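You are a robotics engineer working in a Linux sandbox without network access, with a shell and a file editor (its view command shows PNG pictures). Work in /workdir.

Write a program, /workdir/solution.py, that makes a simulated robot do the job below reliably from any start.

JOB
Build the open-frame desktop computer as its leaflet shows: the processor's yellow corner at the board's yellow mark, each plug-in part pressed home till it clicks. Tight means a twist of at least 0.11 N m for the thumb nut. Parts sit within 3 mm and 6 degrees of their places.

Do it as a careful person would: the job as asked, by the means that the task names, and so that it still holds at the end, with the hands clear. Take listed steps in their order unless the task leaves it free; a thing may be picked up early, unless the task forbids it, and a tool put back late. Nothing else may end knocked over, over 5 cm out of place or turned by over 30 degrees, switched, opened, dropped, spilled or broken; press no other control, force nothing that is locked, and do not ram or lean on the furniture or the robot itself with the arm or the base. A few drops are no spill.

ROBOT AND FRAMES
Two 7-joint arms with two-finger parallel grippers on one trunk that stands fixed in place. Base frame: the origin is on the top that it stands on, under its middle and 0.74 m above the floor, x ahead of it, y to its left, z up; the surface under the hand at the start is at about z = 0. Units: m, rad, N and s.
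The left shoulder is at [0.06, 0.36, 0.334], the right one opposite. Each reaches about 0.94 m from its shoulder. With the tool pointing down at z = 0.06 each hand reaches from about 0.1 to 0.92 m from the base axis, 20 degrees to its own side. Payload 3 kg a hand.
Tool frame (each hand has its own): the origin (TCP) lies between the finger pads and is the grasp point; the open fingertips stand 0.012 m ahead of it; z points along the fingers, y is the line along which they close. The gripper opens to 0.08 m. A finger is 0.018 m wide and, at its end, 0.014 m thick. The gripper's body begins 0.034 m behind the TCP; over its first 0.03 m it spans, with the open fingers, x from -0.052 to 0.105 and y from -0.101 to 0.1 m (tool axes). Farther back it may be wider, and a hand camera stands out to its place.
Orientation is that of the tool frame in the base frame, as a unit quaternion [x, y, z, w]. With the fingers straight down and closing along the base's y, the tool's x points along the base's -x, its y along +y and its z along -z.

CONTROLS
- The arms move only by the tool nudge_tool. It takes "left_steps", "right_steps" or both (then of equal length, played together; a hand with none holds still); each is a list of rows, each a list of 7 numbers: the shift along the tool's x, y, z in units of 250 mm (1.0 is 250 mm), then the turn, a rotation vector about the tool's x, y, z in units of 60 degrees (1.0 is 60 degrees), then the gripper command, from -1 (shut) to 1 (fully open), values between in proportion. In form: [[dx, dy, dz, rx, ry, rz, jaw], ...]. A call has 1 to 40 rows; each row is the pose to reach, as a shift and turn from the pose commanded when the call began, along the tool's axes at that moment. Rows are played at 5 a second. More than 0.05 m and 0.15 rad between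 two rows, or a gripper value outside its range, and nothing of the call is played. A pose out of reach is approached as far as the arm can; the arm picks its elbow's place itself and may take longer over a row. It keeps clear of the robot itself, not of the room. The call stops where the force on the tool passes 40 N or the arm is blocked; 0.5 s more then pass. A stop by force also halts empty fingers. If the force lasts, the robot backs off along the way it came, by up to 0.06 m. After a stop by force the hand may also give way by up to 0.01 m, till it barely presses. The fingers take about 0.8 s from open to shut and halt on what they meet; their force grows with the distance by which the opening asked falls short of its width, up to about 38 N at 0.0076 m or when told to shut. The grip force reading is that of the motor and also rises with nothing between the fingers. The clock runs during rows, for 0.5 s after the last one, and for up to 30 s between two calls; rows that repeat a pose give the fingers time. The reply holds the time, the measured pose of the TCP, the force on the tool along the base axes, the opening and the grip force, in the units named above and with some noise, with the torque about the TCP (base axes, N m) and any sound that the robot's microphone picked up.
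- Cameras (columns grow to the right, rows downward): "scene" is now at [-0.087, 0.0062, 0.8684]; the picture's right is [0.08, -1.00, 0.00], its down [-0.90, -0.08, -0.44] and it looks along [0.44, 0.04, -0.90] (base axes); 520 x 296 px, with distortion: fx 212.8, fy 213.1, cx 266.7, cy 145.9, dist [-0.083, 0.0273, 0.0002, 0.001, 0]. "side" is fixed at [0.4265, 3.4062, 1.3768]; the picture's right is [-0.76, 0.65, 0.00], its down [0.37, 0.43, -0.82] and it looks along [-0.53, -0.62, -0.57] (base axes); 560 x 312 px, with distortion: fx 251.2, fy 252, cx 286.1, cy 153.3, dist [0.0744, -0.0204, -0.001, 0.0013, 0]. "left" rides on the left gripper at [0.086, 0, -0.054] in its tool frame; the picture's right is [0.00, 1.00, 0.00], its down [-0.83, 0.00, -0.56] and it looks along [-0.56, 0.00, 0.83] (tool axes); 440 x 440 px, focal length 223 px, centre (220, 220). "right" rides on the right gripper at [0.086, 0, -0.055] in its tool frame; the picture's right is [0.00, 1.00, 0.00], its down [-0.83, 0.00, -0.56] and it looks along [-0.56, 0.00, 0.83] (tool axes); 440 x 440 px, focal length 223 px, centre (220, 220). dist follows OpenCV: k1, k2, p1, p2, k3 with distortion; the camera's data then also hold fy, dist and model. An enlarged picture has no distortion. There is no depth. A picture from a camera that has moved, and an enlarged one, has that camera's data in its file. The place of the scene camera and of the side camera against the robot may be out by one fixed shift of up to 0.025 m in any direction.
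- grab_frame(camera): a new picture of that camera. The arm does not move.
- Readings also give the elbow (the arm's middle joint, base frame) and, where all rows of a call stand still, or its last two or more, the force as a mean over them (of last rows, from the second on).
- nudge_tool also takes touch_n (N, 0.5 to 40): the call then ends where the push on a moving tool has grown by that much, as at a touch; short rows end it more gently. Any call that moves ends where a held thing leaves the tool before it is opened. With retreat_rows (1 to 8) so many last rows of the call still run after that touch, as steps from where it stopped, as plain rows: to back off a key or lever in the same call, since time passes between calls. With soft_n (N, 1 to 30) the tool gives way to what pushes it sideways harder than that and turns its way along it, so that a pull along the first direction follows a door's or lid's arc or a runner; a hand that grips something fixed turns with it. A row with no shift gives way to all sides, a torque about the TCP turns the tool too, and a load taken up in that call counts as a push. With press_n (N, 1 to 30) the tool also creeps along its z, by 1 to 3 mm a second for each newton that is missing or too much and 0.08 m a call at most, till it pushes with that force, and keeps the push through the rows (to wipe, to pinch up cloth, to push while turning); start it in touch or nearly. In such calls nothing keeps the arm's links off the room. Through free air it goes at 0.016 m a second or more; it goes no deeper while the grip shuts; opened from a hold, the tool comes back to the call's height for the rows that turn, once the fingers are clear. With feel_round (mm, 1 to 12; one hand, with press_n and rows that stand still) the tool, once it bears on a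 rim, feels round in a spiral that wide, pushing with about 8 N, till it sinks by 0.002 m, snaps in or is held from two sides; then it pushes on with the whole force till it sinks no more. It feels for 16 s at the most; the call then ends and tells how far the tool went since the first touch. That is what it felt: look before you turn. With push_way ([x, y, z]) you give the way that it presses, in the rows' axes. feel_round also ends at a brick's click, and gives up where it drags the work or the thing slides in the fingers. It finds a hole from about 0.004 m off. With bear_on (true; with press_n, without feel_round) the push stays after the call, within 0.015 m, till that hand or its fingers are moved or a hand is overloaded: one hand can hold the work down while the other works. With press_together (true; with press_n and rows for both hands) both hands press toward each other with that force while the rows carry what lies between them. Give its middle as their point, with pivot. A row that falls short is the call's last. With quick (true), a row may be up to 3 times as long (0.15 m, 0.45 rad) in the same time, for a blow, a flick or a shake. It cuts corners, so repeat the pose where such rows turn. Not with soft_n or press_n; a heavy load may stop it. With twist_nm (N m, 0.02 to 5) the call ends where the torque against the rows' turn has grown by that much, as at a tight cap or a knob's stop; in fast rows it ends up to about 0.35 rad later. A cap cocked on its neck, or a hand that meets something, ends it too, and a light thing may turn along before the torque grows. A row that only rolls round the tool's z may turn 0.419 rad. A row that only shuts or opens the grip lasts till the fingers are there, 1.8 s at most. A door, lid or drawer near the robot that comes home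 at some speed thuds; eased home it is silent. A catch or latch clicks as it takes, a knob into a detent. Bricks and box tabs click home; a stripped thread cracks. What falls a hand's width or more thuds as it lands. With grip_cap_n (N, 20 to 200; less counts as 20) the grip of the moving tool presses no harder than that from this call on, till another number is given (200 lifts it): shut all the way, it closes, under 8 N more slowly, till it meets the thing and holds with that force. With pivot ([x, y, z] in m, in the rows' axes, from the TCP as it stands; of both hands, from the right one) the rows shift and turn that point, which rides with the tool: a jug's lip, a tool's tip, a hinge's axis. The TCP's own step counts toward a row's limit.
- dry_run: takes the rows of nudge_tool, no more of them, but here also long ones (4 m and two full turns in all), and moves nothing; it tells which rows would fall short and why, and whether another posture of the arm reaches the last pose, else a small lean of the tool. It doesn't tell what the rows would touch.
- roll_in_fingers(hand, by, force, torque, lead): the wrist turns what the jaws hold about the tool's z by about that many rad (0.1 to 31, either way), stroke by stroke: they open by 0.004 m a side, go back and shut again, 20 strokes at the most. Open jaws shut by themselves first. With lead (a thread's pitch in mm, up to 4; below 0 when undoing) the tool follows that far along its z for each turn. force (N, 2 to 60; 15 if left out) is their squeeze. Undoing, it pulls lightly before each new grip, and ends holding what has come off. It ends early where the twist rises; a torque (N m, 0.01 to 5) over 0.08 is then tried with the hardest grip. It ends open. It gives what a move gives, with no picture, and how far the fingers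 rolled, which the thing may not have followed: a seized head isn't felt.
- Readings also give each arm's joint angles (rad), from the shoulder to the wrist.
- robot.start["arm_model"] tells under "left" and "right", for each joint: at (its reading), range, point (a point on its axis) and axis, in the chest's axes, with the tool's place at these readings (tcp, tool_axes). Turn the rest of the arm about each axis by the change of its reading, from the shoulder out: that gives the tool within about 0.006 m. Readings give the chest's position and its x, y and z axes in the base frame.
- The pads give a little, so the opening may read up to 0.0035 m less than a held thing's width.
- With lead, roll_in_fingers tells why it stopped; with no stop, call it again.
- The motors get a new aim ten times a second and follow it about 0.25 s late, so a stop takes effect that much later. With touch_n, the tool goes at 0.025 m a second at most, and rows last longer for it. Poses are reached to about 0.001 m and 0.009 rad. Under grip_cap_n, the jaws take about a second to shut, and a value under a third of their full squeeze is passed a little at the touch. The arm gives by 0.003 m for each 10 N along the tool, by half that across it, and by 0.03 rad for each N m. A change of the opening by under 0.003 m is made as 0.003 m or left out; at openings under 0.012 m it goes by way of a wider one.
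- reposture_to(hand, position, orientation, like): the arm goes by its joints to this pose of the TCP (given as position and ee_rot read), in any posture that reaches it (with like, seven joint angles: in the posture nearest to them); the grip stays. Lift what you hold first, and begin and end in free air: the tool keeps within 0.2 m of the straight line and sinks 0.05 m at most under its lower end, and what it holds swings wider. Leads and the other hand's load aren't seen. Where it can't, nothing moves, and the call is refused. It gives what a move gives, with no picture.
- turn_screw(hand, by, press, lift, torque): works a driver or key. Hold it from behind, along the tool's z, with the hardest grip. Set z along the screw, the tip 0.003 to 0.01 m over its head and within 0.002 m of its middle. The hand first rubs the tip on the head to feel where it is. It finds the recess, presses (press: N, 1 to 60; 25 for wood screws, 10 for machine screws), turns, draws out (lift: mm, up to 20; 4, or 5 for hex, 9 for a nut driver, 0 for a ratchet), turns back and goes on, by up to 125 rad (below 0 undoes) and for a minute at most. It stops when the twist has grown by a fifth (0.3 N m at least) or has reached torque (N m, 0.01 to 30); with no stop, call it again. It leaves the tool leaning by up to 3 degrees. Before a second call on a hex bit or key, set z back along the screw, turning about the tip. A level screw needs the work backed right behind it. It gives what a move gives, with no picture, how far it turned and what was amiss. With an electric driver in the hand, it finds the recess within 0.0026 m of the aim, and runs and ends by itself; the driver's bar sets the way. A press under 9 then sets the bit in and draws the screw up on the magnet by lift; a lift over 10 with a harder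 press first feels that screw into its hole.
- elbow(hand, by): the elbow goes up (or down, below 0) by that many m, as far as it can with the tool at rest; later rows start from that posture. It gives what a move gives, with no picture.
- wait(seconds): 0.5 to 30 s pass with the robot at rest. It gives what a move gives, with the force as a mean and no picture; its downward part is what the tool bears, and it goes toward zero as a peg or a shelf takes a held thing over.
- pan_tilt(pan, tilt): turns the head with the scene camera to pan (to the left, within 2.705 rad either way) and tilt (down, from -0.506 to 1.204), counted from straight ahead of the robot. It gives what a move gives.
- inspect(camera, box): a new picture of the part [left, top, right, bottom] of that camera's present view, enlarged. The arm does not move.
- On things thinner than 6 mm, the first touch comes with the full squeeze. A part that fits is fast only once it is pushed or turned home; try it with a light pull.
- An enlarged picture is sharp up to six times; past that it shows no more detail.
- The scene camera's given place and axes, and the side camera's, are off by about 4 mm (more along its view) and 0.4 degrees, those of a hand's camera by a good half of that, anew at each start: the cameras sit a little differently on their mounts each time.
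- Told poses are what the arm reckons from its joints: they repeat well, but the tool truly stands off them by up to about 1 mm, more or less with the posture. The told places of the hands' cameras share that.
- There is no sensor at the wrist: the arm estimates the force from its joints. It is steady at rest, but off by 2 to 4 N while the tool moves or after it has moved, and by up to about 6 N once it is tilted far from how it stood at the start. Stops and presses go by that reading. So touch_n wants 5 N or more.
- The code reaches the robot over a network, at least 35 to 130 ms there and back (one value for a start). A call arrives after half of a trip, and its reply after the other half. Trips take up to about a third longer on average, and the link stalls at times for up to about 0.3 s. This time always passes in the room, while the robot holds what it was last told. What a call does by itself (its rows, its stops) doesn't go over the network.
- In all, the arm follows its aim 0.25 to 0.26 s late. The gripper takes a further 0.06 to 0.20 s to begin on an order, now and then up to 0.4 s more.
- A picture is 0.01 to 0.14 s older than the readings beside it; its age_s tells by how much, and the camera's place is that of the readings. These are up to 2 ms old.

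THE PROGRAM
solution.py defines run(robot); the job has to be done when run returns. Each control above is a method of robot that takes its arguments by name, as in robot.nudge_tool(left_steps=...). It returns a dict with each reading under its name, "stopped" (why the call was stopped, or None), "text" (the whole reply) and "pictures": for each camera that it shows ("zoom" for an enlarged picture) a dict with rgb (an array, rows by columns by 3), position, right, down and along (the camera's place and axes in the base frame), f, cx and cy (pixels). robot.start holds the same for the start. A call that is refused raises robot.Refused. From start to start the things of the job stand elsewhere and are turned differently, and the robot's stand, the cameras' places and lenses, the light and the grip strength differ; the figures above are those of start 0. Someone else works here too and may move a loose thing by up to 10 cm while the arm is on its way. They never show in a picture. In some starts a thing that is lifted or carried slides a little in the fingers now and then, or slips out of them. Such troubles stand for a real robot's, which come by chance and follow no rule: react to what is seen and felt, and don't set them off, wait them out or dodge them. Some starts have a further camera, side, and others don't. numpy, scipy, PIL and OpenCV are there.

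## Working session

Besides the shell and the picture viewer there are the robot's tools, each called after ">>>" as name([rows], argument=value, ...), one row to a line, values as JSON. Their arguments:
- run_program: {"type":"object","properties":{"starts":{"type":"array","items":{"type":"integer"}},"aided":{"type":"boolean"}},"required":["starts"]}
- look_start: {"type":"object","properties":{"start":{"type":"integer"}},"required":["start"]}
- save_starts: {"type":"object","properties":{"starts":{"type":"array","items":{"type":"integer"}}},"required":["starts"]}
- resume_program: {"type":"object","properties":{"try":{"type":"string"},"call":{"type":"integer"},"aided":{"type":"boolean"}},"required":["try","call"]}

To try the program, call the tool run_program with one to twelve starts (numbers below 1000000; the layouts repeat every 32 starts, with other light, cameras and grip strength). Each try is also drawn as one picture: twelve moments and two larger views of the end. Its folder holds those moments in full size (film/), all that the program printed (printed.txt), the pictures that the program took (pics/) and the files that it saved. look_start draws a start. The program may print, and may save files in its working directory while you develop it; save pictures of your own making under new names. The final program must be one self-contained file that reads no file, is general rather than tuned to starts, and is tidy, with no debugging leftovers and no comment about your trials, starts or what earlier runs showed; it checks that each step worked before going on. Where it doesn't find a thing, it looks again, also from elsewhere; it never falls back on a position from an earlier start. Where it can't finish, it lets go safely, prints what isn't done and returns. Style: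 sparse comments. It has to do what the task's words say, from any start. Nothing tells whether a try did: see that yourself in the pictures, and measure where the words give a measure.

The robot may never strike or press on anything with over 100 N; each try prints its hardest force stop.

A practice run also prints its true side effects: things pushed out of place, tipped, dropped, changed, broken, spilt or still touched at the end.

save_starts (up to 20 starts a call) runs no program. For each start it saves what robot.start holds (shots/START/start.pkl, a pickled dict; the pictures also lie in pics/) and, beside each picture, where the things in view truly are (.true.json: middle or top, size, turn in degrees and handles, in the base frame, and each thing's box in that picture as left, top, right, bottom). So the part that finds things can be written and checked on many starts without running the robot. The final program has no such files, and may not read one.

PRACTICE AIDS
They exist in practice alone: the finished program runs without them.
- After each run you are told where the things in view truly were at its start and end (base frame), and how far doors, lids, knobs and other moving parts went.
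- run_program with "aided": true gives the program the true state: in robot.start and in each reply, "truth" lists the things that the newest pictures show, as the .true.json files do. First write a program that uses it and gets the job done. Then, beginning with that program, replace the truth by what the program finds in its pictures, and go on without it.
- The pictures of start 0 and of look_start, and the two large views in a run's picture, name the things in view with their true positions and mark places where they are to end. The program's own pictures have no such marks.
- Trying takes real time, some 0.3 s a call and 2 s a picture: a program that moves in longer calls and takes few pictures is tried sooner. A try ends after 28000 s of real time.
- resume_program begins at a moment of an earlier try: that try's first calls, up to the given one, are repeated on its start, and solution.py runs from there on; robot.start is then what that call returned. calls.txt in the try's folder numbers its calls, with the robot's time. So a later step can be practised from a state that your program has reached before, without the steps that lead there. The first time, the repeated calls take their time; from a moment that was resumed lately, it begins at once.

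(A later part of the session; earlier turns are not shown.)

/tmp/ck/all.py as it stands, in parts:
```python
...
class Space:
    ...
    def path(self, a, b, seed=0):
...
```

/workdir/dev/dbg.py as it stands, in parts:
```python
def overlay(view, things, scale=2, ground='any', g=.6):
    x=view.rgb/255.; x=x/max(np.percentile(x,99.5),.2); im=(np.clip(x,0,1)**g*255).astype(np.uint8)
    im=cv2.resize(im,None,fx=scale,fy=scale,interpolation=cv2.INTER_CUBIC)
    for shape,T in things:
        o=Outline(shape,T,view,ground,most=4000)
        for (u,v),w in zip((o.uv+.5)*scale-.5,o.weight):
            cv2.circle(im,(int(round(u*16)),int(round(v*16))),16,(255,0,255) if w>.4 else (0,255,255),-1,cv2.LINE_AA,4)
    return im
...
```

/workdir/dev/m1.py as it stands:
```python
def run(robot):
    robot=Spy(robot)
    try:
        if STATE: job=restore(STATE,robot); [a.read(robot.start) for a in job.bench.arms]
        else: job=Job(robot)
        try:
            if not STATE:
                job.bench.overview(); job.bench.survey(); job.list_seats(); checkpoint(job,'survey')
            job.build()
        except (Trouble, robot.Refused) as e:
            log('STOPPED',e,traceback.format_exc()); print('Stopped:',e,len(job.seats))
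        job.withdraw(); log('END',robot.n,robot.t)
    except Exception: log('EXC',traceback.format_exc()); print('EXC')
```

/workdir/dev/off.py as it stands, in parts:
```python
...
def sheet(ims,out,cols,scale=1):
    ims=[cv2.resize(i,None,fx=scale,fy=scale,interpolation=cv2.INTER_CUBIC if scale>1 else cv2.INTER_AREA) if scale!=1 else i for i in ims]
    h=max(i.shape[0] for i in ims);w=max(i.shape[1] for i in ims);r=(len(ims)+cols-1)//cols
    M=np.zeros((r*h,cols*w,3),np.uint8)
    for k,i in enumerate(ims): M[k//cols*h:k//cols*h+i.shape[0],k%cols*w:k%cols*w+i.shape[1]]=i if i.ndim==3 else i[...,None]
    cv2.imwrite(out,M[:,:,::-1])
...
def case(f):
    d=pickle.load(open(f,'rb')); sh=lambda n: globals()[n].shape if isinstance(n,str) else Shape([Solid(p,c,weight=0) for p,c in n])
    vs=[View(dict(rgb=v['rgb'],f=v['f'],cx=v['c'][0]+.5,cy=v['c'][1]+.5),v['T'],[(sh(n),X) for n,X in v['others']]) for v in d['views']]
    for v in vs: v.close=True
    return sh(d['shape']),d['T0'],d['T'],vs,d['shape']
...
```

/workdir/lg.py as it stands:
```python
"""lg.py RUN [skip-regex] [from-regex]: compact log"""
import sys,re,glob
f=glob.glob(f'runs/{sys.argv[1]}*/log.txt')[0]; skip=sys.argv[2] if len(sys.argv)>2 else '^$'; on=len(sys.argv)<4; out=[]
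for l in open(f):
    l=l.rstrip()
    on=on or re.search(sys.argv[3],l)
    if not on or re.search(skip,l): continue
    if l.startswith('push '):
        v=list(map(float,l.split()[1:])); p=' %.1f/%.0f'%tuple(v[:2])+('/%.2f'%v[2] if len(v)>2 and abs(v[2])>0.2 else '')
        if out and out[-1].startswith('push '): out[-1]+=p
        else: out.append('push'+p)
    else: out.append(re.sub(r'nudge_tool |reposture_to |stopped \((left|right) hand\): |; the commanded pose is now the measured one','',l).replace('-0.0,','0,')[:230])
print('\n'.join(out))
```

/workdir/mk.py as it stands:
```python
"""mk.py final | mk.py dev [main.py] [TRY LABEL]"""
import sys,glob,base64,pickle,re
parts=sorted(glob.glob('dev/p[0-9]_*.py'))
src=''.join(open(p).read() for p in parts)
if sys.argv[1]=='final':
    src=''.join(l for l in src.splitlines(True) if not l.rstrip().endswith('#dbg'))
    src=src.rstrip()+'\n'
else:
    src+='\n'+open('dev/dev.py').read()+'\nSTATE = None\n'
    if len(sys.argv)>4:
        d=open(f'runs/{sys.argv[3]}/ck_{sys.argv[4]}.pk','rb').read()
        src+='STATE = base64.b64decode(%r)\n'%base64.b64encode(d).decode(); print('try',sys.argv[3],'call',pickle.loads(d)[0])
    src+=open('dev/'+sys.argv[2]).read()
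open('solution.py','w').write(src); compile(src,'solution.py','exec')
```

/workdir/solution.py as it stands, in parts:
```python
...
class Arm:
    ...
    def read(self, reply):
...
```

```bash
cd /workdir
python3 mk.py dev m1.py && python3 -c "import ast;ast.parse(open('solution.py').read())"
```

```text
(no output)
```

>>> run_program(starts=[1,3,6,7,8,9,10,11,12,13,14,15])

```text
start 1: the program ran to its end; ended at 2734 s after 1468 calls; force stops 0; side effects: none; picture: runs/036_start1/film.png
truly, at the start (base frame, m): open computer frame middle [0.353, -0.061, 0.019], turned -88.0 degrees; main board middle [0.33, 0.17, 0.036], turned -90.0 degrees; brass spacer middle [0.449, 0.104, 0.007], turned 180.0 degrees; brass spacer middle [0.591, 0.228, 0.007], turned 123.0 degrees; brass spacer middle [0.512, 0.227, 0.007], turned -122.0 degrees; processor middle [0.509, 0.148, 0.002], turned 168.0 degrees; memory module middle [0.365, -0.293, 0.026], turned -87.0 degrees; memory module middle [0.367, -0.331, 0.026], turned -87.0 degrees; graphics card middle [0.452, -0.553, 0.014], turned -33.0 degrees; wireless card middle [0.413, -0.463, 0.025], turned -87.0 degrees; boot stick middle [0.365, -0.466, 0.03], turned -87.0 degrees; power module middle [0.394, -0.374, 0.029], turned -87.0 degrees; power button module middle [0.23, -0.214, 0.008], turned 60.0 degrees; drive module middle [0.556, -0.32, 0.007], turned -73.0 degrees; heat sink middle [0.53, -0.076, 0.02], turned -86.0 degrees; cooling fan middle [0.528, -0.212, 0.007], turned -80.0 degrees
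truly, at the end (base frame, m): open computer frame middle [0.351, -0.06, 0.019], turned -88.0 degrees; main board middle [0.351, -0.06, 0.042], turned -88.0 degrees; brass spacer middle [0.273, 0.013, 0.019], turned -179.0 degrees; brass spacer middle [0.431, -0.133, 0.019], turned 116.0 degrees; brass spacer middle [0.425, 0.019, 0.019], turned -130.0 degrees; processor middle [0.363, -0.05, 0.034], turned -88.0 degrees; thumb nut middle [0.431, -0.133, 0.034], turned 120.0 degrees; thumb nut middle [0.424, 0.019, 0.034], turned -166.0 degrees; thumb nut middle [0.279, -0.139, 0.034], turned 8.0 degrees; thumb nut middle [0.272, 0.013, 0.034], turned -16.0 degrees; memory module middle [0.364, -0.293, 0.026], turned -87.0 degrees; memory module middle [0.366, -0.331, 0.026], turned -87.0 degrees; graphics card middle [0.452, -0.553, 0.014], turned -33.0 degrees; wireless card middle [0.422, -0.022, 0.047], turned -88.0 degrees; boot stick middle [0.424, -0.062, 0.053], turned -88.0 degrees; power module middle [0.394, -0.374, 0.029], turned -87.0 degrees
Stopped: the heat sink was not found 7

start 3: the program ran to its end; ended at 3422 s after 1861 calls; force stops 22, the hardest at 52 N; side effects: none; picture: runs/036_start3/film.png
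truly, at the start (base frame, m): open computer frame middle [0.298, 0.05, 0.019], turned -87.0 degrees; main board middle [0.3, 0.276, 0.036], turned -91.0 degrees; brass spacer middle [0.445, 0.435, 0.007], turned 63.0 degrees; processor middle [0.438, 0.289, 0.002], turned -105.0 degrees; thumb nut middle [0.572, 0.31, 0.005], turned 175.0 degrees; thumb nut middle [0.543, 0.356, 0.005], turned 123.0 degrees; memory module middle [0.34, -0.183, 0.026], turned -88.0 degrees; memory module middle [0.342, -0.221, 0.026], turned -88.0 degrees; graphics card middle [0.028, -0.186, 0.01], turned 154.0 degrees; power module middle [0.369, -0.264, 0.029], turned -88.0 degrees; drive module middle [0.482, -0.18, 0.007], turned -110.0 degrees; heat sink middle [0.475, 0.041, 0.02], turned -88.0 degrees; cooling fan middle [0.481, -0.078, 0.007], turned -104.0 degrees; computer leaflet middle [0.633, 0.04, 0.133], turned -90.0 degrees; processor block middle [0.481, 0.12, 0.007], turned -90.0 degrees; card holder middle [0.309, -0.272, 0.01], turned -88.0 degrees
truly, at the end (base frame, m): open computer frame middle [0.324, 0.048, 0.019], turned -96.0 degrees; main board middle [0.325, 0.048, 0.042], turned -96.0 degrees; brass spacer middle [0.392, -0.035, 0.019], turned 42.0 degrees; processor middle [0.338, 0.056, 0.034], turned -97.0 degrees; thumb nut middle [0.408, 0.116, 0.034], turned -43.0 degrees; thumb nut middle [0.241, -0.019, 0.034], turned 109.0 degrees; thumb nut middle [0.392, -0.035, 0.034], turned 55.0 degrees; memory module middle [0.34, -0.183, 0.026], turned -88.0 degrees; memory module middle [0.342, -0.221, 0.026], turned -88.0 degrees; graphics card middle [0.028, -0.186, 0.01], turned 154.0 degrees; wireless card middle [0.4, 0.076, 0.047], turned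 -96.0 degrees; boot stick middle [0.397, 0.036, 0.053], turned -96.0 degrees; power module middle [0.368, -0.265, 0.029], turned -88.0 degrees; power button module middle [0.12, 0.015, 0.008], turned -16.0 degrees; drive module middle [0.28, 0.066, 0.039], turned -96.0 degrees; heat sink middle [0.477, 0.04, 0.02], turned -87.0 degrees
Stopped: the heat sink was not found 7

start 6: the program ran to its end; ended at 2736 s after 1469 calls; force stops 0; side effects: none; picture: runs/036_start6/film.png
truly, at the start (base frame, m): open computer frame middle [0.362, -0.045, 0.019], turned -89.0 degrees; main board middle [0.364, 0.181, 0.036], turned -92.0 degrees; brass spacer middle [0.544, 0.207, 0.007], turned 5.0 degrees; brass spacer middle [0.538, -0.006, 0.007], turned -55.0 degrees; brass spacer middle [0.479, 0.182, 0.007], turned 23.0 degrees; brass spacer middle [0.502, 0.381, 0.007], turned -28.0 degrees; processor middle [0.517, 0.105, 0.01], turned 31.0 degrees; thumb nut middle [0.519, 0.328, 0.005], turned 89.0 degrees; memory module middle [0.363, -0.215, 0.026], turned -83.0 degrees; memory module middle [0.368, -0.253, 0.026], turned -83.0 degrees; graphics card middle [0.192, -0.032, 0.01], turned 96.0 degrees; wireless card middle [0.423, -0.382, 0.025], turned -83.0 degrees; boot stick middle [0.375, -0.388, 0.03], turned -83.0 degrees; power module middle [0.398, -0.294, 0.029], turned -83.0 degrees; power button module middle [0.377, -0.163, 0.008], turned 88.0 degrees; drive module middle [0.452, -0.493, 0.007], turned -63.0 degrees
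truly, at the end (base frame, m): open computer frame middle [0.361, -0.044, 0.019], turned -89.0 degrees; main board middle [0.361, -0.044, 0.042], turned -90.0 degrees; brass spacer middle [0.286, -0.121, 0.019], turned 6.0 degrees; brass spacer middle [0.437, 0.032, 0.019], turned -34.0 degrees; brass spacer middle [0.284, 0.031, 0.019], turned 12.0 degrees; brass spacer middle [0.438, -0.119, 0.019], turned -38.0 degrees; processor middle [0.373, -0.034, 0.034], turned -90.0 degrees; thumb nut middle [0.438, -0.119, 0.034], turned -49.0 degrees; thumb nut middle [0.286, -0.121, 0.034], turned -109.0 degrees; thumb nut middle [0.436, 0.033, 0.034], turned 127.0 degrees; thumb nut middle [0.284, 0.031, 0.034], turned -65.0 degrees; memory module middle [0.363, -0.215, 0.026], turned -83.0 degrees; memory module middle [0.367, -0.253, 0.026], turned -83.0 degrees; graphics card middle [0.192, -0.032, 0.01], turned 96.0 degrees; wireless card middle [0.433, -0.008, 0.047], turned -90.0 degrees; boot stick middle [0.434, -0.048, 0.054], turned -90.0 degrees
Stopped: the heat sink was not found 7

start 7: the simulator could not run this start; take another

start 8: the simulator could not run this start; take another

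start 9: the program ran to its end; ended at 300 s after 223 calls; force stops 0; side effects: pc spacer is still touched; picture: runs/036_start9/film.png
truly, at the start (base frame, m): open computer frame middle [0.332, -0.067, 0.019], turned -88.0 degrees; main board middle [0.353, 0.198, 0.036], turned -90.0 degrees; brass spacer middle [0.476, 0.222, 0.007], turned -53.0 degrees; brass spacer middle [0.462, 0.276, 0.007], turned -179.0 degrees; processor middle [0.496, 0.114, 0.002], turned -116.0 degrees; thumb nut middle [0.631, 0.289, 0.005], turned 173.0 degrees; memory module middle [0.389, -0.24, 0.026], turned -89.0 degrees; memory module middle [0.39, -0.278, 0.026], turned -89.0 degrees; graphics card middle [0.615, -0.408, 0.01], turned 126.0 degrees; wireless card middle [0.431, -0.412, 0.025], turned -89.0 degrees; boot stick middle [0.383, -0.413, 0.03], turned -89.0 degrees; power module middle [0.416, -0.323, 0.029], turned -89.0 degrees; power button module middle [0.244, -0.332, 0.016], turned 156.0 degrees; drive module middle [0.309, -0.517, 0.007], turned 50.0 degrees; heat sink middle [0.534, -0.078, 0.02], turned -89.0 degrees; cooling fan middle [0.521, -0.153, 0.007], turned -84.0 degrees
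truly, at the end (base frame, m): open computer frame middle [0.332, -0.067, 0.019], turned -88.0 degrees; main board middle [0.353, 0.198, 0.036], turned -90.0 degrees; brass spacer middle [0.254, 0.007, 0.019], turned 96.0 degrees; brass spacer middle [0.405, 0.012, 0.019], turned -52.0 degrees; brass spacer middle [0.462, 0.276, 0.007], turned -179.0 degrees; brass spacer middle [0.259, 0.36, 0.472], turned -100.0 degrees; processor middle [0.496, 0.114, 0.002], turned -116.0 degrees; thumb nut middle [0.631, 0.289, 0.005], turned 173.0 degrees; thumb nut middle [0.161, 0.028, 0.005], turned 174.0 degrees; thumb nut middle [0.258, 0.088, 0.005], turned 162.0 degrees; memory module middle [0.389, -0.24, 0.026], turned -89.0 degrees; memory module middle [0.39, -0.278, 0.026], turned -89.0 degrees; graphics card middle [0.615, -0.408, 0.01], turned 126.0 degrees; wireless card middle [0.431, -0.412, 0.025], turned -89.0 degrees; boot stick middle [0.383, -0.413, 0.03], turned -89.0 degrees; power module middle [0.416, -0.323, 0.029], turned -89.0 degrees
Stopped: no place to lay the spacer down 18

start 10: the program ran to its end; ended at 4126 s after 2538 calls; force stops 3, the hardest at 57 N; side effects: none; picture: runs/036_start10/film.png
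truly, at the start (base frame, m): open computer frame middle [0.349, 0.043, 0.019], turned -86.0 degrees; main board middle [0.283, 0.271, 0.036], turned -95.0 degrees; brass spacer middle [0.422, 0.43, 0.007], turned -42.0 degrees; brass spacer middle [0.576, 0.395, 0.007], turned 131.0 degrees; brass spacer middle [0.38, 0.476, 0.007], turned -11.0 degrees; processor middle [0.478, 0.209, 0.002], turned 79.0 degrees; thumb nut middle [0.463, 0.347, 0.005], turned 103.0 degrees; thumb nut middle [0.47, 0.286, 0.005], turned 11.0 degrees; thumb nut middle [0.538, 0.486, 0.005], turned 59.0 degrees; thumb nut middle [0.529, 0.3, 0.005], turned 1.0 degrees; memory module middle [0.376, -0.147, 0.026], turned -86.0 degrees; memory module middle [0.378, -0.185, 0.026], turned -86.0 degrees; graphics card middle [0.164, -0.213, 0.014], turned -21.0 degrees; wireless card middle [0.425, -0.317, 0.025], turned -86.0 degrees; boot stick middle [0.377, -0.32, 0.03], turned -86.0 degrees; power module middle [0.406, -0.228, 0.029], turned -86.0 degrees
truly, at the end (base frame, m): open computer frame middle [0.348, 0.043, 0.019], turned -85.0 degrees; main board middle [0.349, 0.043, 0.042], turned -85.0 degrees; brass spacer middle [0.266, 0.112, 0.019], turned -57.0 degrees; brass spacer middle [0.418, 0.125, 0.019], turned 137.0 degrees; brass spacer middle [0.431, -0.026, 0.019], turned -28.0 degrees; processor middle [0.36, 0.054, 0.034], turned -85.0 degrees; thumb nut middle [0.279, -0.039, 0.034], turned 91.0 degrees; thumb nut middle [0.266, 0.112, 0.034], turned -47.0 degrees; thumb nut middle [0.431, -0.026, 0.034], turned -36.0 degrees; thumb nut middle [0.418, 0.125, 0.034], turned 175.0 degrees; memory module middle [0.356, 0.008, 0.048], turned -85.0 degrees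; memory module middle [0.357, -0.013, 0.048], turned -85.0 degrees; graphics card middle [0.271, 0.032, 0.067], turned -85.0 degrees; wireless card middle [0.417, 0.085, 0.047], turned -85.0 degrees; boot stick middle [0.422, 0.045, 0.053], turned -85.0 degrees; power module middle [0.359, -0.034, 0.052], turned 95.0 degrees

start 11: the simulator could not run this start; take another

start 12: the program ran to its end; ended at 4629 s after 2607 calls; force stops 12, the hardest at 40 N; side effects: none; picture: runs/036_start12/film.png
truly, at the start (base frame, m): open computer frame middle [0.226, -0.012, 0.019], turned -89.0 degrees; main board middle [0.25, 0.226, 0.036], turned -91.0 degrees; processor middle [0.41, -0.017, 0.016], turned 5.0 degrees; thumb nut middle [0.457, 0.198, 0.005], turned 149.0 degrees; memory module middle [0.29, -0.186, 0.026], turned -90.0 degrees; memory module middle [0.29, -0.224, 0.026], turned -90.0 degrees; graphics card middle [0.287, -0.47, 0.01], turned 0.0 degrees; power module middle [0.315, -0.269, 0.029], turned -90.0 degrees; drive module middle [0.499, -0.291, 0.007], turned -150.0 degrees; heat sink middle [0.459, 0.341, 0.02], turned -121.0 degrees; cooling fan middle [0.399, -0.111, 0.007], turned -99.0 degrees; computer leaflet middle [0.583, -0.01, 0.133], turned -90.0 degrees; processor block middle [0.422, 0.0, 0.007], turned -54.0 degrees; card holder middle [0.255, -0.274, 0.01], turned -90.0 degrees
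truly, at the end (base frame, m): open computer frame middle [0.224, -0.012, 0.019], turned -90.0 degrees; main board middle [0.224, -0.011, 0.042], turned -90.0 degrees; processor middle [0.236, -0.001, 0.034], turned -90.0 degrees; thumb nut middle [0.148, -0.088, 0.034], turned -115.0 degrees; thumb nut middle [0.3, -0.087, 0.034], turned 156.0 degrees; thumb nut middle [0.299, 0.065, 0.034], turned -6.0 degrees; memory module middle [0.228, -0.047, 0.048], turned -90.0 degrees; memory module middle [0.228, -0.068, 0.048], turned -90.0 degrees; graphics card middle [0.146, -0.017, 0.067], turned -90.0 degrees; wireless card middle [0.296, 0.025, 0.047], turned -90.0 degrees; boot stick middle [0.297, -0.016, 0.053], turned -90.0 degrees; power module middle [0.228, -0.089, 0.053], turned -90.0 degrees; power button module middle [0.178, -0.088, 0.044], turned -90.0 degrees; drive module middle [0.177, 0.003, 0.038], turned 90.0 degrees; heat sink middle [0.236, -0.001, 0.056], turned -90.0 degrees; cooling fan middle [0.236, -0.001, 0.077], turned -90.0 degrees

start 13: the program ran to its end; ended at 2553 s after 1445 calls; force stops 0; side effects: none; picture: runs/036_start13/film.png
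truly, at the start (base frame, m): open computer frame middle [0.319, -0.009, 0.019], turned -91.0 degrees; main board middle [0.273, 0.257, 0.036], turned -96.0 degrees; brass spacer middle [0.377, 0.374, 0.007], turned 56.0 degrees; brass spacer middle [0.357, 0.422, 0.007], turned 126.0 degrees; processor middle [0.415, 0.183, 0.002], turned -109.0 degrees; thumb nut middle [0.438, 0.265, 0.005], turned -29.0 degrees; thumb nut middle [0.453, 0.319, 0.005], turned -99.0 degrees; thumb nut middle [0.401, 0.262, 0.005], turned 108.0 degrees; thumb nut middle [0.418, 0.344, 0.005], turned -13.0 degrees; memory module middle [0.357, -0.202, 0.026], turned -89.0 degrees; memory module middle [0.358, -0.24, 0.026], turned -89.0 degrees; graphics card middle [0.14, -0.193, 0.014], turned -176.0 degrees; boot stick middle [0.351, -0.375, 0.03], turned -89.0 degrees; power module middle [0.384, -0.284, 0.029], turned -89.0 degrees; power button module middle [0.211, -0.329, 0.016], turned 158.0 degrees; drive module middle [0.244, -0.472, 0.007], turned -61.0 degrees
truly, at the end (base frame, m): open computer frame middle [0.318, -0.008, 0.019], turned -92.0 degrees; main board middle [0.318, -0.008, 0.042], turned -92.0 degrees; brass spacer middle [0.396, 0.066, 0.019], turned 45.0 degrees; brass spacer middle [0.392, -0.085, 0.019], turned 111.0 degrees; processor middle [0.331, 0.002, 0.034], turned -92.0 degrees; thumb nut middle [0.396, 0.066, 0.034], turned 85.0 degrees; thumb nut middle [0.24, -0.082, 0.034], turned -131.0 degrees; thumb nut middle [0.244, 0.07, 0.034], turned 23.0 degrees; thumb nut middle [0.392, -0.086, 0.034], turned -155.0 degrees; memory module middle [0.321, -0.044, 0.048], turned -92.0 degrees; memory module middle [0.321, -0.065, 0.048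], turned -92.0 degrees; graphics card middle [0.14, -0.192, 0.014], turned -175.0 degrees; wireless card middle [0.391, 0.026, 0.047], turned -92.0 degrees; boot stick middle [0.391, -0.014, 0.053], turned -92.0 degrees; power module middle [0.376, -0.286, 0.029], turned -91.0 degrees; power button module middle [0.202, -0.332, 0.016], turned 160.0 degrees
Stopped: no grip on the power button 3

start 14: the program ran to its end; ended at 2868 s after 1665 calls; force stops 0; side effects: none; picture: runs/036_start14/film.png
truly, at the start (base frame, m): open computer frame middle [0.353, 0.032, 0.019], turned -89.0 degrees; main board middle [0.324, 0.317, 0.036], turned -100.0 degrees; brass spacer middle [0.451, 0.327, 0.007], turned -130.0 degrees; brass spacer middle [0.487, 0.09, 0.007], turned -18.0 degrees; processor middle [0.507, 0.186, 0.01], turned 79.0 degrees; thumb nut middle [0.501, 0.268, 0.005], turned -143.0 degrees; thumb nut middle [0.519, 0.333, 0.005], turned -120.0 degrees; memory module middle [0.428, -0.138, 0.026], turned -93.0 degrees; memory module middle [0.425, -0.176, 0.026], turned -93.0 degrees; graphics card middle [0.242, -0.26, 0.014], turned -94.0 degrees; wireless card middle [0.456, -0.313, 0.025], turned -93.0 degrees; power module middle [0.448, -0.222, 0.029], turned -93.0 degrees; power button module middle [0.158, 0.117, 0.008], turned 72.0 degrees; drive module middle [0.547, -0.274, 0.007], turned 81.0 degrees; heat sink middle [0.594, 0.359, 0.02], turned 30.0 degrees; cooling fan middle [0.518, -0.008, 0.007], turned 67.0 degrees
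truly, at the end (base frame, m): open computer frame middle [0.352, 0.033, 0.019], turned -89.0 degrees; main board middle [0.352, 0.033, 0.042], turned -89.0 degrees; brass spacer middle [0.277, -0.044, 0.019], turned -139.0 degrees; brass spacer middle [0.427, 0.11, 0.019], turned -19.0 degrees; processor middle [0.365, 0.043, 0.034], turned -89.0 degrees; thumb nut middle [0.43, -0.042, 0.034], turned -129.0 degrees; thumb nut middle [0.427, 0.11, 0.034], turned 13.0 degrees; thumb nut middle [0.278, -0.044, 0.034], turned -122.0 degrees; memory module middle [0.357, -0.003, 0.048], turned -89.0 degrees; memory module middle [0.357, -0.024, 0.048], turned -90.0 degrees; graphics card middle [0.274, 0.027, 0.067], turned -89.0 degrees; wireless card middle [0.424, 0.069, 0.047], turned -89.0 degrees; boot stick middle [0.425, 0.029, 0.053], turned -89.0 degrees; power module middle [0.357, -0.045, 0.053], turned -90.0 degrees; power button module middle [0.307, -0.044, 0.043], turned -90.0 degrees; drive module middle [0.305, 0.046, 0.038], turned 91.0 degrees

start 15: the simulator could not run this start; take another
```

```bash
cd /workdir; for s in 1 3 6; do echo "=== $s"; grep -E "^found heat" runs/036_start$s/log.txt; python3 lg.py 036_start$s/ 'push|^  File|^    [a-z]|Traceback|nut seen' 'checkpoint 7 ' | cut -c1-190 | head -22; done
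```

```text
=== 1
found heat sink 1.0 529.3,-75.8,0.0,0.0,0.0,94.1
=== 3
found heat sink 0.83 475.1,35.4,0.0,0.0,0.0,99.9
=== 6
found heat sink 0.93 527.9,-76.0,0.0,0.0,0.0,91.8Traceback (most recent call last):
  File "/workdir/lg.py", line 3, in <module>
    f=glob.glob(f'runs/{sys.argv[1]}*/log.txt')[0]; skip=sys.argv[2] if len(sys.argv)>2 else '^$'; on=len(sys.argv)<4; out=[]
      ~~~~~~~~~~~~~~~~~~~~~~~~~~~~~~~~~~~~~~~~~^^^
IndexError: list index out of range
Traceback (most recent call last):
  File "/workdir/lg.py", line 3, in <module>
    f=glob.glob(f'runs/{sys.argv[1]}*/log.txt')[0]; skip=sys.argv[2] if len(sys.argv)>2 else '^$'; on=len(sys.argv)<4; out=[]
      ~~~~~~~~~~~~~~~~~~~~~~~~~~~~~~~~~~~~~~~~~^^^
IndexError: list index out of range
Traceback (most recent call last):
  File "/workdir/lg.py", line 3, in <module>
    f=glob.glob(f'runs/{sys.argv[1]}*/log.txt')[0]; skip=sys.argv[2] if len(sys.argv)>2 else '^$'; on=len(sys.argv)<4; out=[]
      ~~~~~~~~~~~~~~~~~~~~~~~~~~~~~~~~~~~~~~~~~^^^
IndexError: list index out of range
```

```bash
cd /workdir && python3 lg.py 036_start9 'push|^  File|^    [a-z]|Traceback|nut seen' 'checkpoint 18 ' | cut -c1-190 | head -30; echo; python3 lg.py 036_start13 'push|^  File|^    [a-z]|Traceback|nut seen' 'checkpoint 3 ' | cut -c1-190 | head -30
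```

```text
== checkpoint 18 call 189 t 248.0 real 1017
plan spacer 3.38 left grip 0.0,0.0,15.0,180.0,0.0,180.0 depth 11 open 28.0 218.0,288.3,15.0,180.0,0.0,-0.0 None
locate spacer 0.69 0.16 215.0,286.6,1.2,0.0,0,180.0 moved -3.1,-1.6,1.2,0,0.0,0.0
locate spacer 0.6 0.24 214.0,287.2,-0.3,0.1,-0.1,180.0 moved -0.9,0.6,-1.5,0,0.0,0.0
room 3.41
width 10.9 for 12.0 N 38.3 0.2,0.7,0.3
regard spacer 0.78 0.0,0.0,-0.1,-0.0 0.78 0.1,0.0,-0.1,-0.0
#210 REFUSED it found no way there; nothing moved
#212 REFUSED it found no way there; nothing moved
#214 REFUSED it found no way there; nothing moved
go failed left 318.7,-142.9,96.4,180.0,0,-178.2 False
#215 REFUSED it found no way there; nothing moved
#216 REFUSED it found no way there; nothing moved
#217 REFUSED it found no way there; nothing moved
go failed left 314.4,-122.6,96.4,180.0,0,-158.2 False
#218 REFUSED it found no way there; nothing moved
#219 REFUSED it found no way there; nothing moved
#220 REFUSED it found no way there; nothing moved
go failed left 315.7,-163.5,96.4,-180.0,0,161.8 False
PUT DOWN spacer
    ~~~~~~~~~^^
    ~~~~~~~~~^^^^^^^^^^^^^^^
                                    ~~~~~~~~~~~^^^^^^^^^^^^^^^^^^^^^^^^^^^^^^
    ~~~~~~~~~~~~~^^^^^
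<run_path>.Trouble: no place to lay the spacer down

PUT DOWN spacer
END 223 299.6

== checkpoint 3 call 1312 t 2285.8 real 2419
plan power button 14.15 left grip 0.0,16.3,0.9,0.0,75.0,-90.0 depth 3.3 open 32.0 217.7,-318.4,32.2,180.0,15.0,58.2 0.0,0.0,25.0,180.0,0.0,180.0
  rivals [(np.float64(0.43), np.float64(0.18)), (np.float64(0.53), np.float64(0.18))]
locate power button 0.53 0.18 219.2,-317.0,17.7,-146.3,-90.0,-154.9 moved 1.1,0.6,1.8,-47.1,-76.7,0.4
plan power button 12.05 left grip -15.1,0.0,0.9,0.0,75.0,0.0 depth 4.5 open 32.0 218.7,-317.8,32.8,180.0,15.0,58.7 0.0,0.0,28.0,180.0,0.0,180.0
  rivals [(np.float64(0.51), np.float64(0.19)), (np.float64(0.4), np.float64(0.19))]
locate power button 0.51 0.19 219.2,-317.2,17.8,74.6,90.0,-47.1 moved -0.1,-0.2,0.1,0,0.0,-0.4
  rivals [(np.float64(0.52), np.float64(0.15)), (np.float64(0.43), np.float64(0.15))]
locate power button 0.52 0.15 218.1,-317.9,16.4,23.4,89.7,-98.5 moved -1.1,-0.6,-1.4,-0.3,0.1,-0.3
room -0.15
width 0.0 for 16.0 N 30.2 -1.3,0,-2.6
LOST power button 218.1,-317.9,16.4,23.4,89.7,-98.5
leads power button 0.2,202.1,-333.4,15.8,90.4 0.1,351.9,-473.1,9.3,51.2 0.0,-24.6,-626.2,12.8,0.0 0.0,114.6,-385.2,345.8,0.0 -0.7,182.4,-146.5,1.7,115.0 -0.8,188.1,-147.9,4.7,111.0
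#1356 REFUSED it found no way there; nothing moved
#1358 REFUSED it found no way there; nothing moved
#1360 REFUSED it found no way there; nothing moved
go failed right 116.0,-317.9,377.7,-178.2,-12.9,179.6 False
leads power button 4.4,-48.2,-456.6,8.3,91.5 0.2,-90.4,-620.1,10.4,94.3 0.0,96.6,-409.2,337.8,0.0 -2.1,10.3,-624.3,10.5,70.3 -2.4,142.1,-621.7,13.9,131.4 -2.4,144.0,-624.1,12.9,131.2
FOUND power button 0.61 -44.2,-434.1,40.5,-176.4,-12.4,-103.6 -44.1,-436.9,28.1
pinches 4.5,4.5,3.2,3.6,13.7,3.2,17.7,12.4,19.7,23.2,25.3,22.1,3.3,3.9,4.6,5.1,7.8,7.1,3.2
plan power button 20.85 right grip 12.9,5.3,8.7,11.6,52.0,-143.7 depth 14.73 open 28.52 -52.3,-447.1,34.5,177.6,-43.2,50.8 None
  rivals [(np.float64(0.18), np.float64(0.27)), (np.float64(0.14), np.float64(0.26))]
locate power button 0.18 0.27 -45.0,-436.1,39.4,-174.0,-8.8,-101.7 moved 0.0,-1.4,-1.2,3.0,-3.1,2.4
LOST power button -44.2,-434.1,40.5,-176.4,-12.4,-103.6
leads power button 4.9,-10.7,-466.4,8.2,74.2 4.3,3.1,-455.4,22.3,40.2 0.7,-53.8,-612.1,9.0,91.8 0.0,144.1,-382.5,12.8,180.0 0.0,26.1,-634.3,12.8,180.0
#1417 REFUSED it found no way there; nothing moved
#1419 REFUSED it found no way there; nothing moved
#1421 REFUSED it found no way there; nothing moved
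go failed right 136.8,-459.9,139.1,-171.5,-70.4,172.0 False
#1425 REFUSED it found no way there; nothing moved
```

```bash
cd /workdir && sed -i "s#f=glob.glob(f'runs/{sys.argv\[1\]}\*/log.txt')\[0\]#f=(glob.glob(f'runs/{sys.argv[1]}/log.txt')+glob.glob(f'runs/{sys.argv[1]}*/log.txt'))[0]#" lg.py; awk '/^#20[3-9] |^#21[0-4] /{p=1} /^#215 /{p=0} p' runs/036_start9/full.txt | grep -E "^#|left_joint|left_position|right_joint|right_position|REFUSED" | cut -c1-260
```

```text
#203 nudge_tool {'left_steps': ([0.0, 0.0, 0.0, 0.0, 0.0, 0.0, -0.3], 1)} 
left_position: [0.2142, 0.2864, 0.0145]
left_joint angles: [0.909, 0.311, -0.141, 2.896, 2.52, 0.079, 1.393]
right_position: [0.2601, -0.3598, 0.4798]
right_joint angles: [0.002, -1.14, 0.002, 2.541, -0.002, 1.74, 0.002]
#204 nudge_tool {'left_steps': ([0.0, 0.0, 0.0, 0.0, 0.0, 0.0, -1.0], 1)} 
left_position: [0.2142, 0.2865, 0.0144]
left_joint angles: [0.909, 0.311, -0.141, 2.896, 2.522, 0.079, 1.393]
right_position: [0.2601, -0.3598, 0.4798]
right_joint angles: [0.002, -1.14, 0.002, 2.541, -0.002, 1.74, 0.002]
#205 nudge_tool {'left_steps': ([-0.0, 0.0, -0.12, 0.0, 0.0, 0.0, -1.0], 2), 'touch_n': 25} 
left_position: [0.2145, 0.287, 0.0447]
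left_joint angles: [0.656, 0.154, 0.152, 2.967, 2.34, -0.03, 1.607]
right_position: [0.2601, -0.3598, 0.4798]
right_joint angles: [0.002, -1.14, 0.002, 2.541, -0.002, 1.74, 0.002]
#206 wait {'seconds': 0.5} 
left_position: [0.2146, 0.2868, 0.0446]
left_joint angles: [0.658, 0.154, 0.15, 2.967, 2.34, -0.03, 1.607]
right_position: [0.2601, -0.3598, 0.4798]
right_joint angles: [0.002, -1.14, 0.002, 2.541, -0.002, 1.74, 0.002]
#207 inspect {'camera': 'left', 'box': [182.80125355106142, 259.90461792046443, 257.1987464489386, 334.30211081834165]} 
#208 reposture_to {'hand': 'left', 'position': [0.24410695406807145, 0.3199832641296639, 0.09070830031472588], 'like': [1.089875157232785, 0.14848111336215053, -0.2020538186473429, 2.912902280861148, 2.346095966460258, -0.35766951875874003, 1.4127151211494557]
left_position: [0.244, 0.32, 0.0908]
left_joint angles: [1.047, 0.145, -0.152, 2.92, 2.323, -0.36, 1.445]
right_position: [0.2601, -0.3598, 0.4798]
right_joint angles: [0.002, -1.14, 0.002, 2.541, -0.002, 1.74, 0.002]
#209 reposture_to {'hand': 'left', 'position': [0.3152806541904227, 0.24822744228634744, 0.09095180079583776], 'like': [0.9941970010867626, 0.08683483307011293, -0.15767702562472002, 2.8417665905889398, 2.053078685113736, -0.19154340196683317, 1.47914779215477
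left_position: [0.3153, 0.2481, 0.0904]
left_joint angles: [1.047, 0.093, -0.213, 2.836, 2.075, -0.188, 1.456]
right_position: [0.2601, -0.3598, 0.4798]
right_joint angles: [0.002, -1.14, 0.002, 2.541, -0.002, 1.74, 0.002]
#210 reposture_to {'hand': 'left', 'position': [0.3739303549699396, -0.013539045390538832, 0.10028624105252225], 'like': [1.0465541048301623, 0.25724809688860634, -0.08036120073775044, 2.5021712938487894, 1.027838611434554, 0.17986457239204595, 1.3025920667725
#211 reposture_to {'hand': 'left', 'position': [0.3152806541904227, 0.24822744228634744, 0.13095180079583776], 'like': [0.5675835949075044, -0.013814017708107626, 0.11742634092309481, 2.7193617849060616, 2.6193541613927285, -0.32601674246542245, 0.743002494382
left_position: [0.3148, 0.2481, 0.1309]
left_joint angles: [0.815, -0.014, -0.127, 2.721, 2.611, -0.326, 0.757]
right_position: [0.2601, -0.3597, 0.4798]
right_joint angles: [0.002, -1.14, 0.002, 2.541, -0.002, 1.74, 0.002]
#212 reposture_to {'hand': 'left', 'position': [0.4363597013127311, 0.0937569013688173, 0.14450422806808436], 'like': [0.9096370695245206, 0.13322045356903325, -0.0856817919502603, 2.5348586657028798, 1.7415328459184574, -0.03357581774969165, 0.880012113796746
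#213 reposture_to {'hand': 'left', 'position': [0.36657902297520467, 0.22576686882927585, 0.18695180079583776], 'like': [1.0681756476159263, -0.014730925378541473, -0.49523726302021914, 2.489382055416881, 2.8323400000000003, -0.5175726487715765, 0.401319087771
left_position: [0.3663, 0.2262, 0.1871]
left_joint angles: [0.764, -0.016, -0.192, 2.491, 2.834, -0.515, 0.398]
right_position: [0.2602, -0.3598, 0.4798]
right_joint angles: [0.002, -1.14, 0.002, 2.541, -0.002, 1.738, 0.002]
#214 reposture_to {'hand': 'left', 'position': [0.5035226293045422, 0.10684741740147251, 0.2004798382550375], 'like': [0.8756370695245207, 0.13188712023569993, -0.1290151252835936, 2.3815253323695464, 1.890199512585124, -0.15957581774969165, 0.6406787804634131
```

```bash
cd /workdir && for s in 1 3 6; do echo "=== $s"; python3 lg.py 036_start$s 'push|^  File|^    [a-z~^]|^      |Traceback|nut seen|REFUSED' 'checkpoint 7 ' | cut -c1-190 | head -12; done;  grep option runs/036_start1/log.txt | head -14
```

```text
=== 1
== checkpoint 7 call 1158 t 2045.9 real 2196
plan heat sink 2.38 right grip 0.0,0.0,24.0,180.0,0.0,90.0 depth 22 open 72.0 529.3,-75.8,24.0,-180.0,0.0,-175.9 None
locate heat sink 0.24 0.12 521.4,-83.6,1.6,0.1,0,98.0 moved -7.9,-7.8,1.6,0.0,0.1,3.9
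LOST heat sink 529.3,-75.8,0.0,0.0,0.0,94.1
leads heat sink 8.0,517.1,-103.0,20.0,180.0 7.9,517.3,-107.1,20.0,0.0 7.9,519.1,-102.5,20.2,8.9 7.8,494.7,-102.0,42.5,90.0 7.8,516.1,-103.7,20.0,180.0 7.7,517.1,-105.6,20.0,180.0
leads heat sink 9.9,520.3,-100.8,25.5,11.6 8.8,517.2,-104.1,20.0,0.0 8.8,515.4,-103.3,20.0,180.0 8.1,520.0,-102.2,28.1,90.0 7.9,517.6,-104.6,20.0,0.0 7.7,517.4,-105.8,20.0,0.0
leads heat sink 9.5,513.2,-108.5,23.7,17.9 9.2,516.4,-106.7,20.0,180.0 8.6,516.6,-100.5,20.0,0.0 8.3,516.9,-104.5,20.0,0.0 7.5,517.1,-105.2,20.0,180.0 6.8,513.6,-120.4,28.1,90.0
leads heat sink 10.7,517.0,-103.6,20.0,0.0 10.6,514.9,-99.8,24.1,18.4 10.1,515.1,-105.0,20.0,180.0 7.2,512.7,-113.3,28.1,90.0 7.2,499.7,-108.8,42.5,90.0 6.9,514.9,-113.7,28.1,90.0
leads heat sink 9.3,515.5,-98.8,27.4,22.8 8.7,515.9,-102.7,20.0,0.0 8.7,517.2,-104.4,20.0,0.0 8.3,517.1,-107.6,20.0,180.0 8.2,517.1,-103.2,20.0,0.0 7.9,517.5,-121.3,28.1,90.0
<run_path>.Lost

During handling of the above exception, another exception occurred:
=== 3
== checkpoint 7 call 1547 t 2807.9 real 2812
plan heat sink 2.38 left grip 0.0,0.0,24.0,180.0,0.0,90.0 depth 22 open 72.0 475.1,35.4,24.0,180.0,0.0,-170.1 None
locate heat sink 0.31 0.12 476.4,37.1,-0.1,0,-0.1,97.3 moved 1.3,1.7,-0.1,0.1,0,-2.7
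LOST heat sink 475.1,35.4,0.0,0.0,0.0,99.9
leads heat sink 9.1,476.5,39.8,20.0,180.0 8.5,476.3,43.4,20.0,0.0 8.2,475.9,40.6,20.0,180.0 8.0,473.7,46.9,28.1,90.0 7.8,475.7,42.2,20.0,180.0 7.5,490.9,41.1,20.0,0.0
leads heat sink 9.4,475.7,40.2,20.0,180.0 9.1,477.0,41.5,20.0,0.0 8.5,469.9,41.4,42.5,90.0 8.2,476.7,38.9,20.0,180.0 8.1,470.2,41.6,42.5,90.0 8.0,466.4,34.4,42.5,90.0
leads heat sink 9.9,486.3,42.0,21.1,7.1 8.7,477.0,39.8,20.0,180.0 7.0,475.5,42.2,20.0,180.0 6.8,477.0,36.9,20.0,0.0 6.6,475.7,38.7,20.0,180.0 6.3,477.3,38.1,20.0,0.0
leads heat sink 10.8,477.0,40.5,21.8,9.0 8.0,475.7,41.5,20.0,180.0 7.1,476.0,35.3,20.0,0.0 7.1,474.1,55.7,28.1,90.0 7.0,473.4,56.0,28.1,90.0 5.8,472.4,32.3,28.1,90.0
leads heat sink 10.1,476.0,43.1,22.1,7.6 8.5,478.3,40.6,20.0,180.0 7.8,479.0,30.1,20.0,180.0 7.2,479.6,37.2,20.0,0.0 6.4,476.0,40.8,20.0,180.0 6.4,474.4,60.6,28.1,90.0
<run_path>.Lost

During handling of the above exception, another exception occurred:
=== 6
== checkpoint 7 call 1155 t 2082.5 real 2221
plan heat sink 2.41 right grip 0.0,0.0,24.0,180.0,0.0,90.0 depth 22 open 72.0 530.9,-76.4,24.6,-180.0,0.2,-178.2 None
locate heat sink 0.66 0.04 529.8,-76.0,0.6,-0.1,-0.1,91.8 moved -1.2,0.4,0.0,0.1,0.1,0.0
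locate heat sink 0.47 0.06 529.8,-76.0,0.8,0,-0.1,91.9 moved 0.0,-0.1,0.2,0.1,0.1,0.1
room 5.49
width 55.8 for 56.0 N 43.6 0.1,0.6,0.2
#1168 {'touch_n': 25} z 55.1 F 1.4,0.9,-0.3 Mz -0.19 w 37.6 stopped in row 2 (right hand): the held thing left the tool
LOST heat sink 529.7,-75.6,31.3,-0.1,-0.1,91.8
leads heat sink 8.6,360.1,103.2,38.4,7.5 8.5,541.3,-70.1,20.0,180.0 8.4,540.0,-68.7,20.0,180.0 7.8,541.8,-68.6,20.0,180.0 7.6,544.0,-74.6,20.0,0.0 7.3,545.1,-74.9,28.1,90.0
leads heat sink 9.4,537.7,-67.7,24.4,17.9 8.3,541.2,-69.5,20.0,180.0 7.7,540.9,-69.0,20.0,0.0 7.5,581.0,127.8,30.1,66.3 7.4,541.1,-70.9,20.0,0.0 7.1,538.9,-69.7,20.0,180.0
leads heat sink 9.4,543.9,-70.1,20.0,0.0 9.2,543.1,-68.5,20.0,180.0 9.1,543.3,-65.2,27.2,22.2 7.9,536.6,-72.6,20.0,180.0 7.9,544.4,-71.0,28.1,90.0 7.1,540.9,-66.8,20.0,0.0
leads heat sink 10.2,537.4,-57.3,22.2,8.5 10.1,541.3,-70.6,20.0,180.0 7.7,545.2,-67.5,20.0,0.0 6.7,533.3,-65.6,28.1,90.0 6.7,577.8,98.3,29.1,74.0 6.2,534.0,-65.0,28.1,90.0
    option -0.89 0.26 -0.19 0.04 525.9,-80.7,-4.1,-1.2,0.3,93.9
    option -0.85 0.25 -0.18 0.04 527.9,-80.4,-5.4,-1.3,0.2,90.3
    option -0.87 0.28 -0.16 0.04 525.5,-79.7,-3.7,-1.5,-0.6,98.1
    option -0.43 0.42 0.21 0.04 517.4,-105.7,34.7,179.3,4.6,97.1
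    option -0.47 0.33 0.1 0.04 519.0,-105.9,33.6,179.2,0.9,93.5
    option -0.61 0.35 0.05 0.04 517.8,-103.3,36.5,-179.3,-0.2,100.1
    option -0.73 0.45 0.09 0.04 518.4,-102.7,-5.8,0.8,-0.5,93.4
    option -0.75 0.4 0.02 0.04 515.6,-105.8,-6.4,-0.3,1.0,89.0
    option -0.68 0.65 0.31 0.04 516.8,-103.9,-0.3,0.6,-0.3,97.7
    option -0.7 0.51 0.16 0.04 516.2,-106.5,-5.2,-7.5,-4.0,-84.5
    option -0.7 0.47 0.12 0.04 516.0,-108.4,-4.4,-7.8,-6.8,-86.6
    option -0.67 0.51 0.17 0.04 515.6,-103.5,-4.3,-7.6,-5.2,-79.1
    option -0.51 0.43 0.18 0.04 517.4,-105.0,34.0,-179.7,-1.7,97.5
    option -0.54 0.32 0.05 0.04 519.0,-103.6,35.1,-179.6,0.3,92.1
```

```bash
cd /workdir && ls runs/036_start13/13*.pk | tr '\n' ' '; python3 - <<'E'
import sys; sys.path.insert(0,'dev')
from off import *
ims=[]
for f in sorted(glob.glob('runs/036_start13/13[123]*_loc.pk'))[:3]+sorted(glob.glob('runs/036_start13/13[345]*_seek.pk'))[:1]:
    sh,T0,T,vs,n=case(f)
    for v in (vs[-1:] if 'loc' in f else vs): ims.append(overlay(v,[(sh,T)],1.0).copy())
sheet(ims,'v/a.png',3,1)
E
```

```text
runs/036_start13/1316_loc.pk runs/036_start13/1320_loc.pk runs/036_start13/1324_loc.pk runs/036_start13/1342_pin.pk runs/036_start13/1351_seek.pk runs/036_start13/1366_seek.pk runs/036_start13/136_loc.pk runs/036_start13/1376_pin.pk runs/036_start13/1385_loc.pk 
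```

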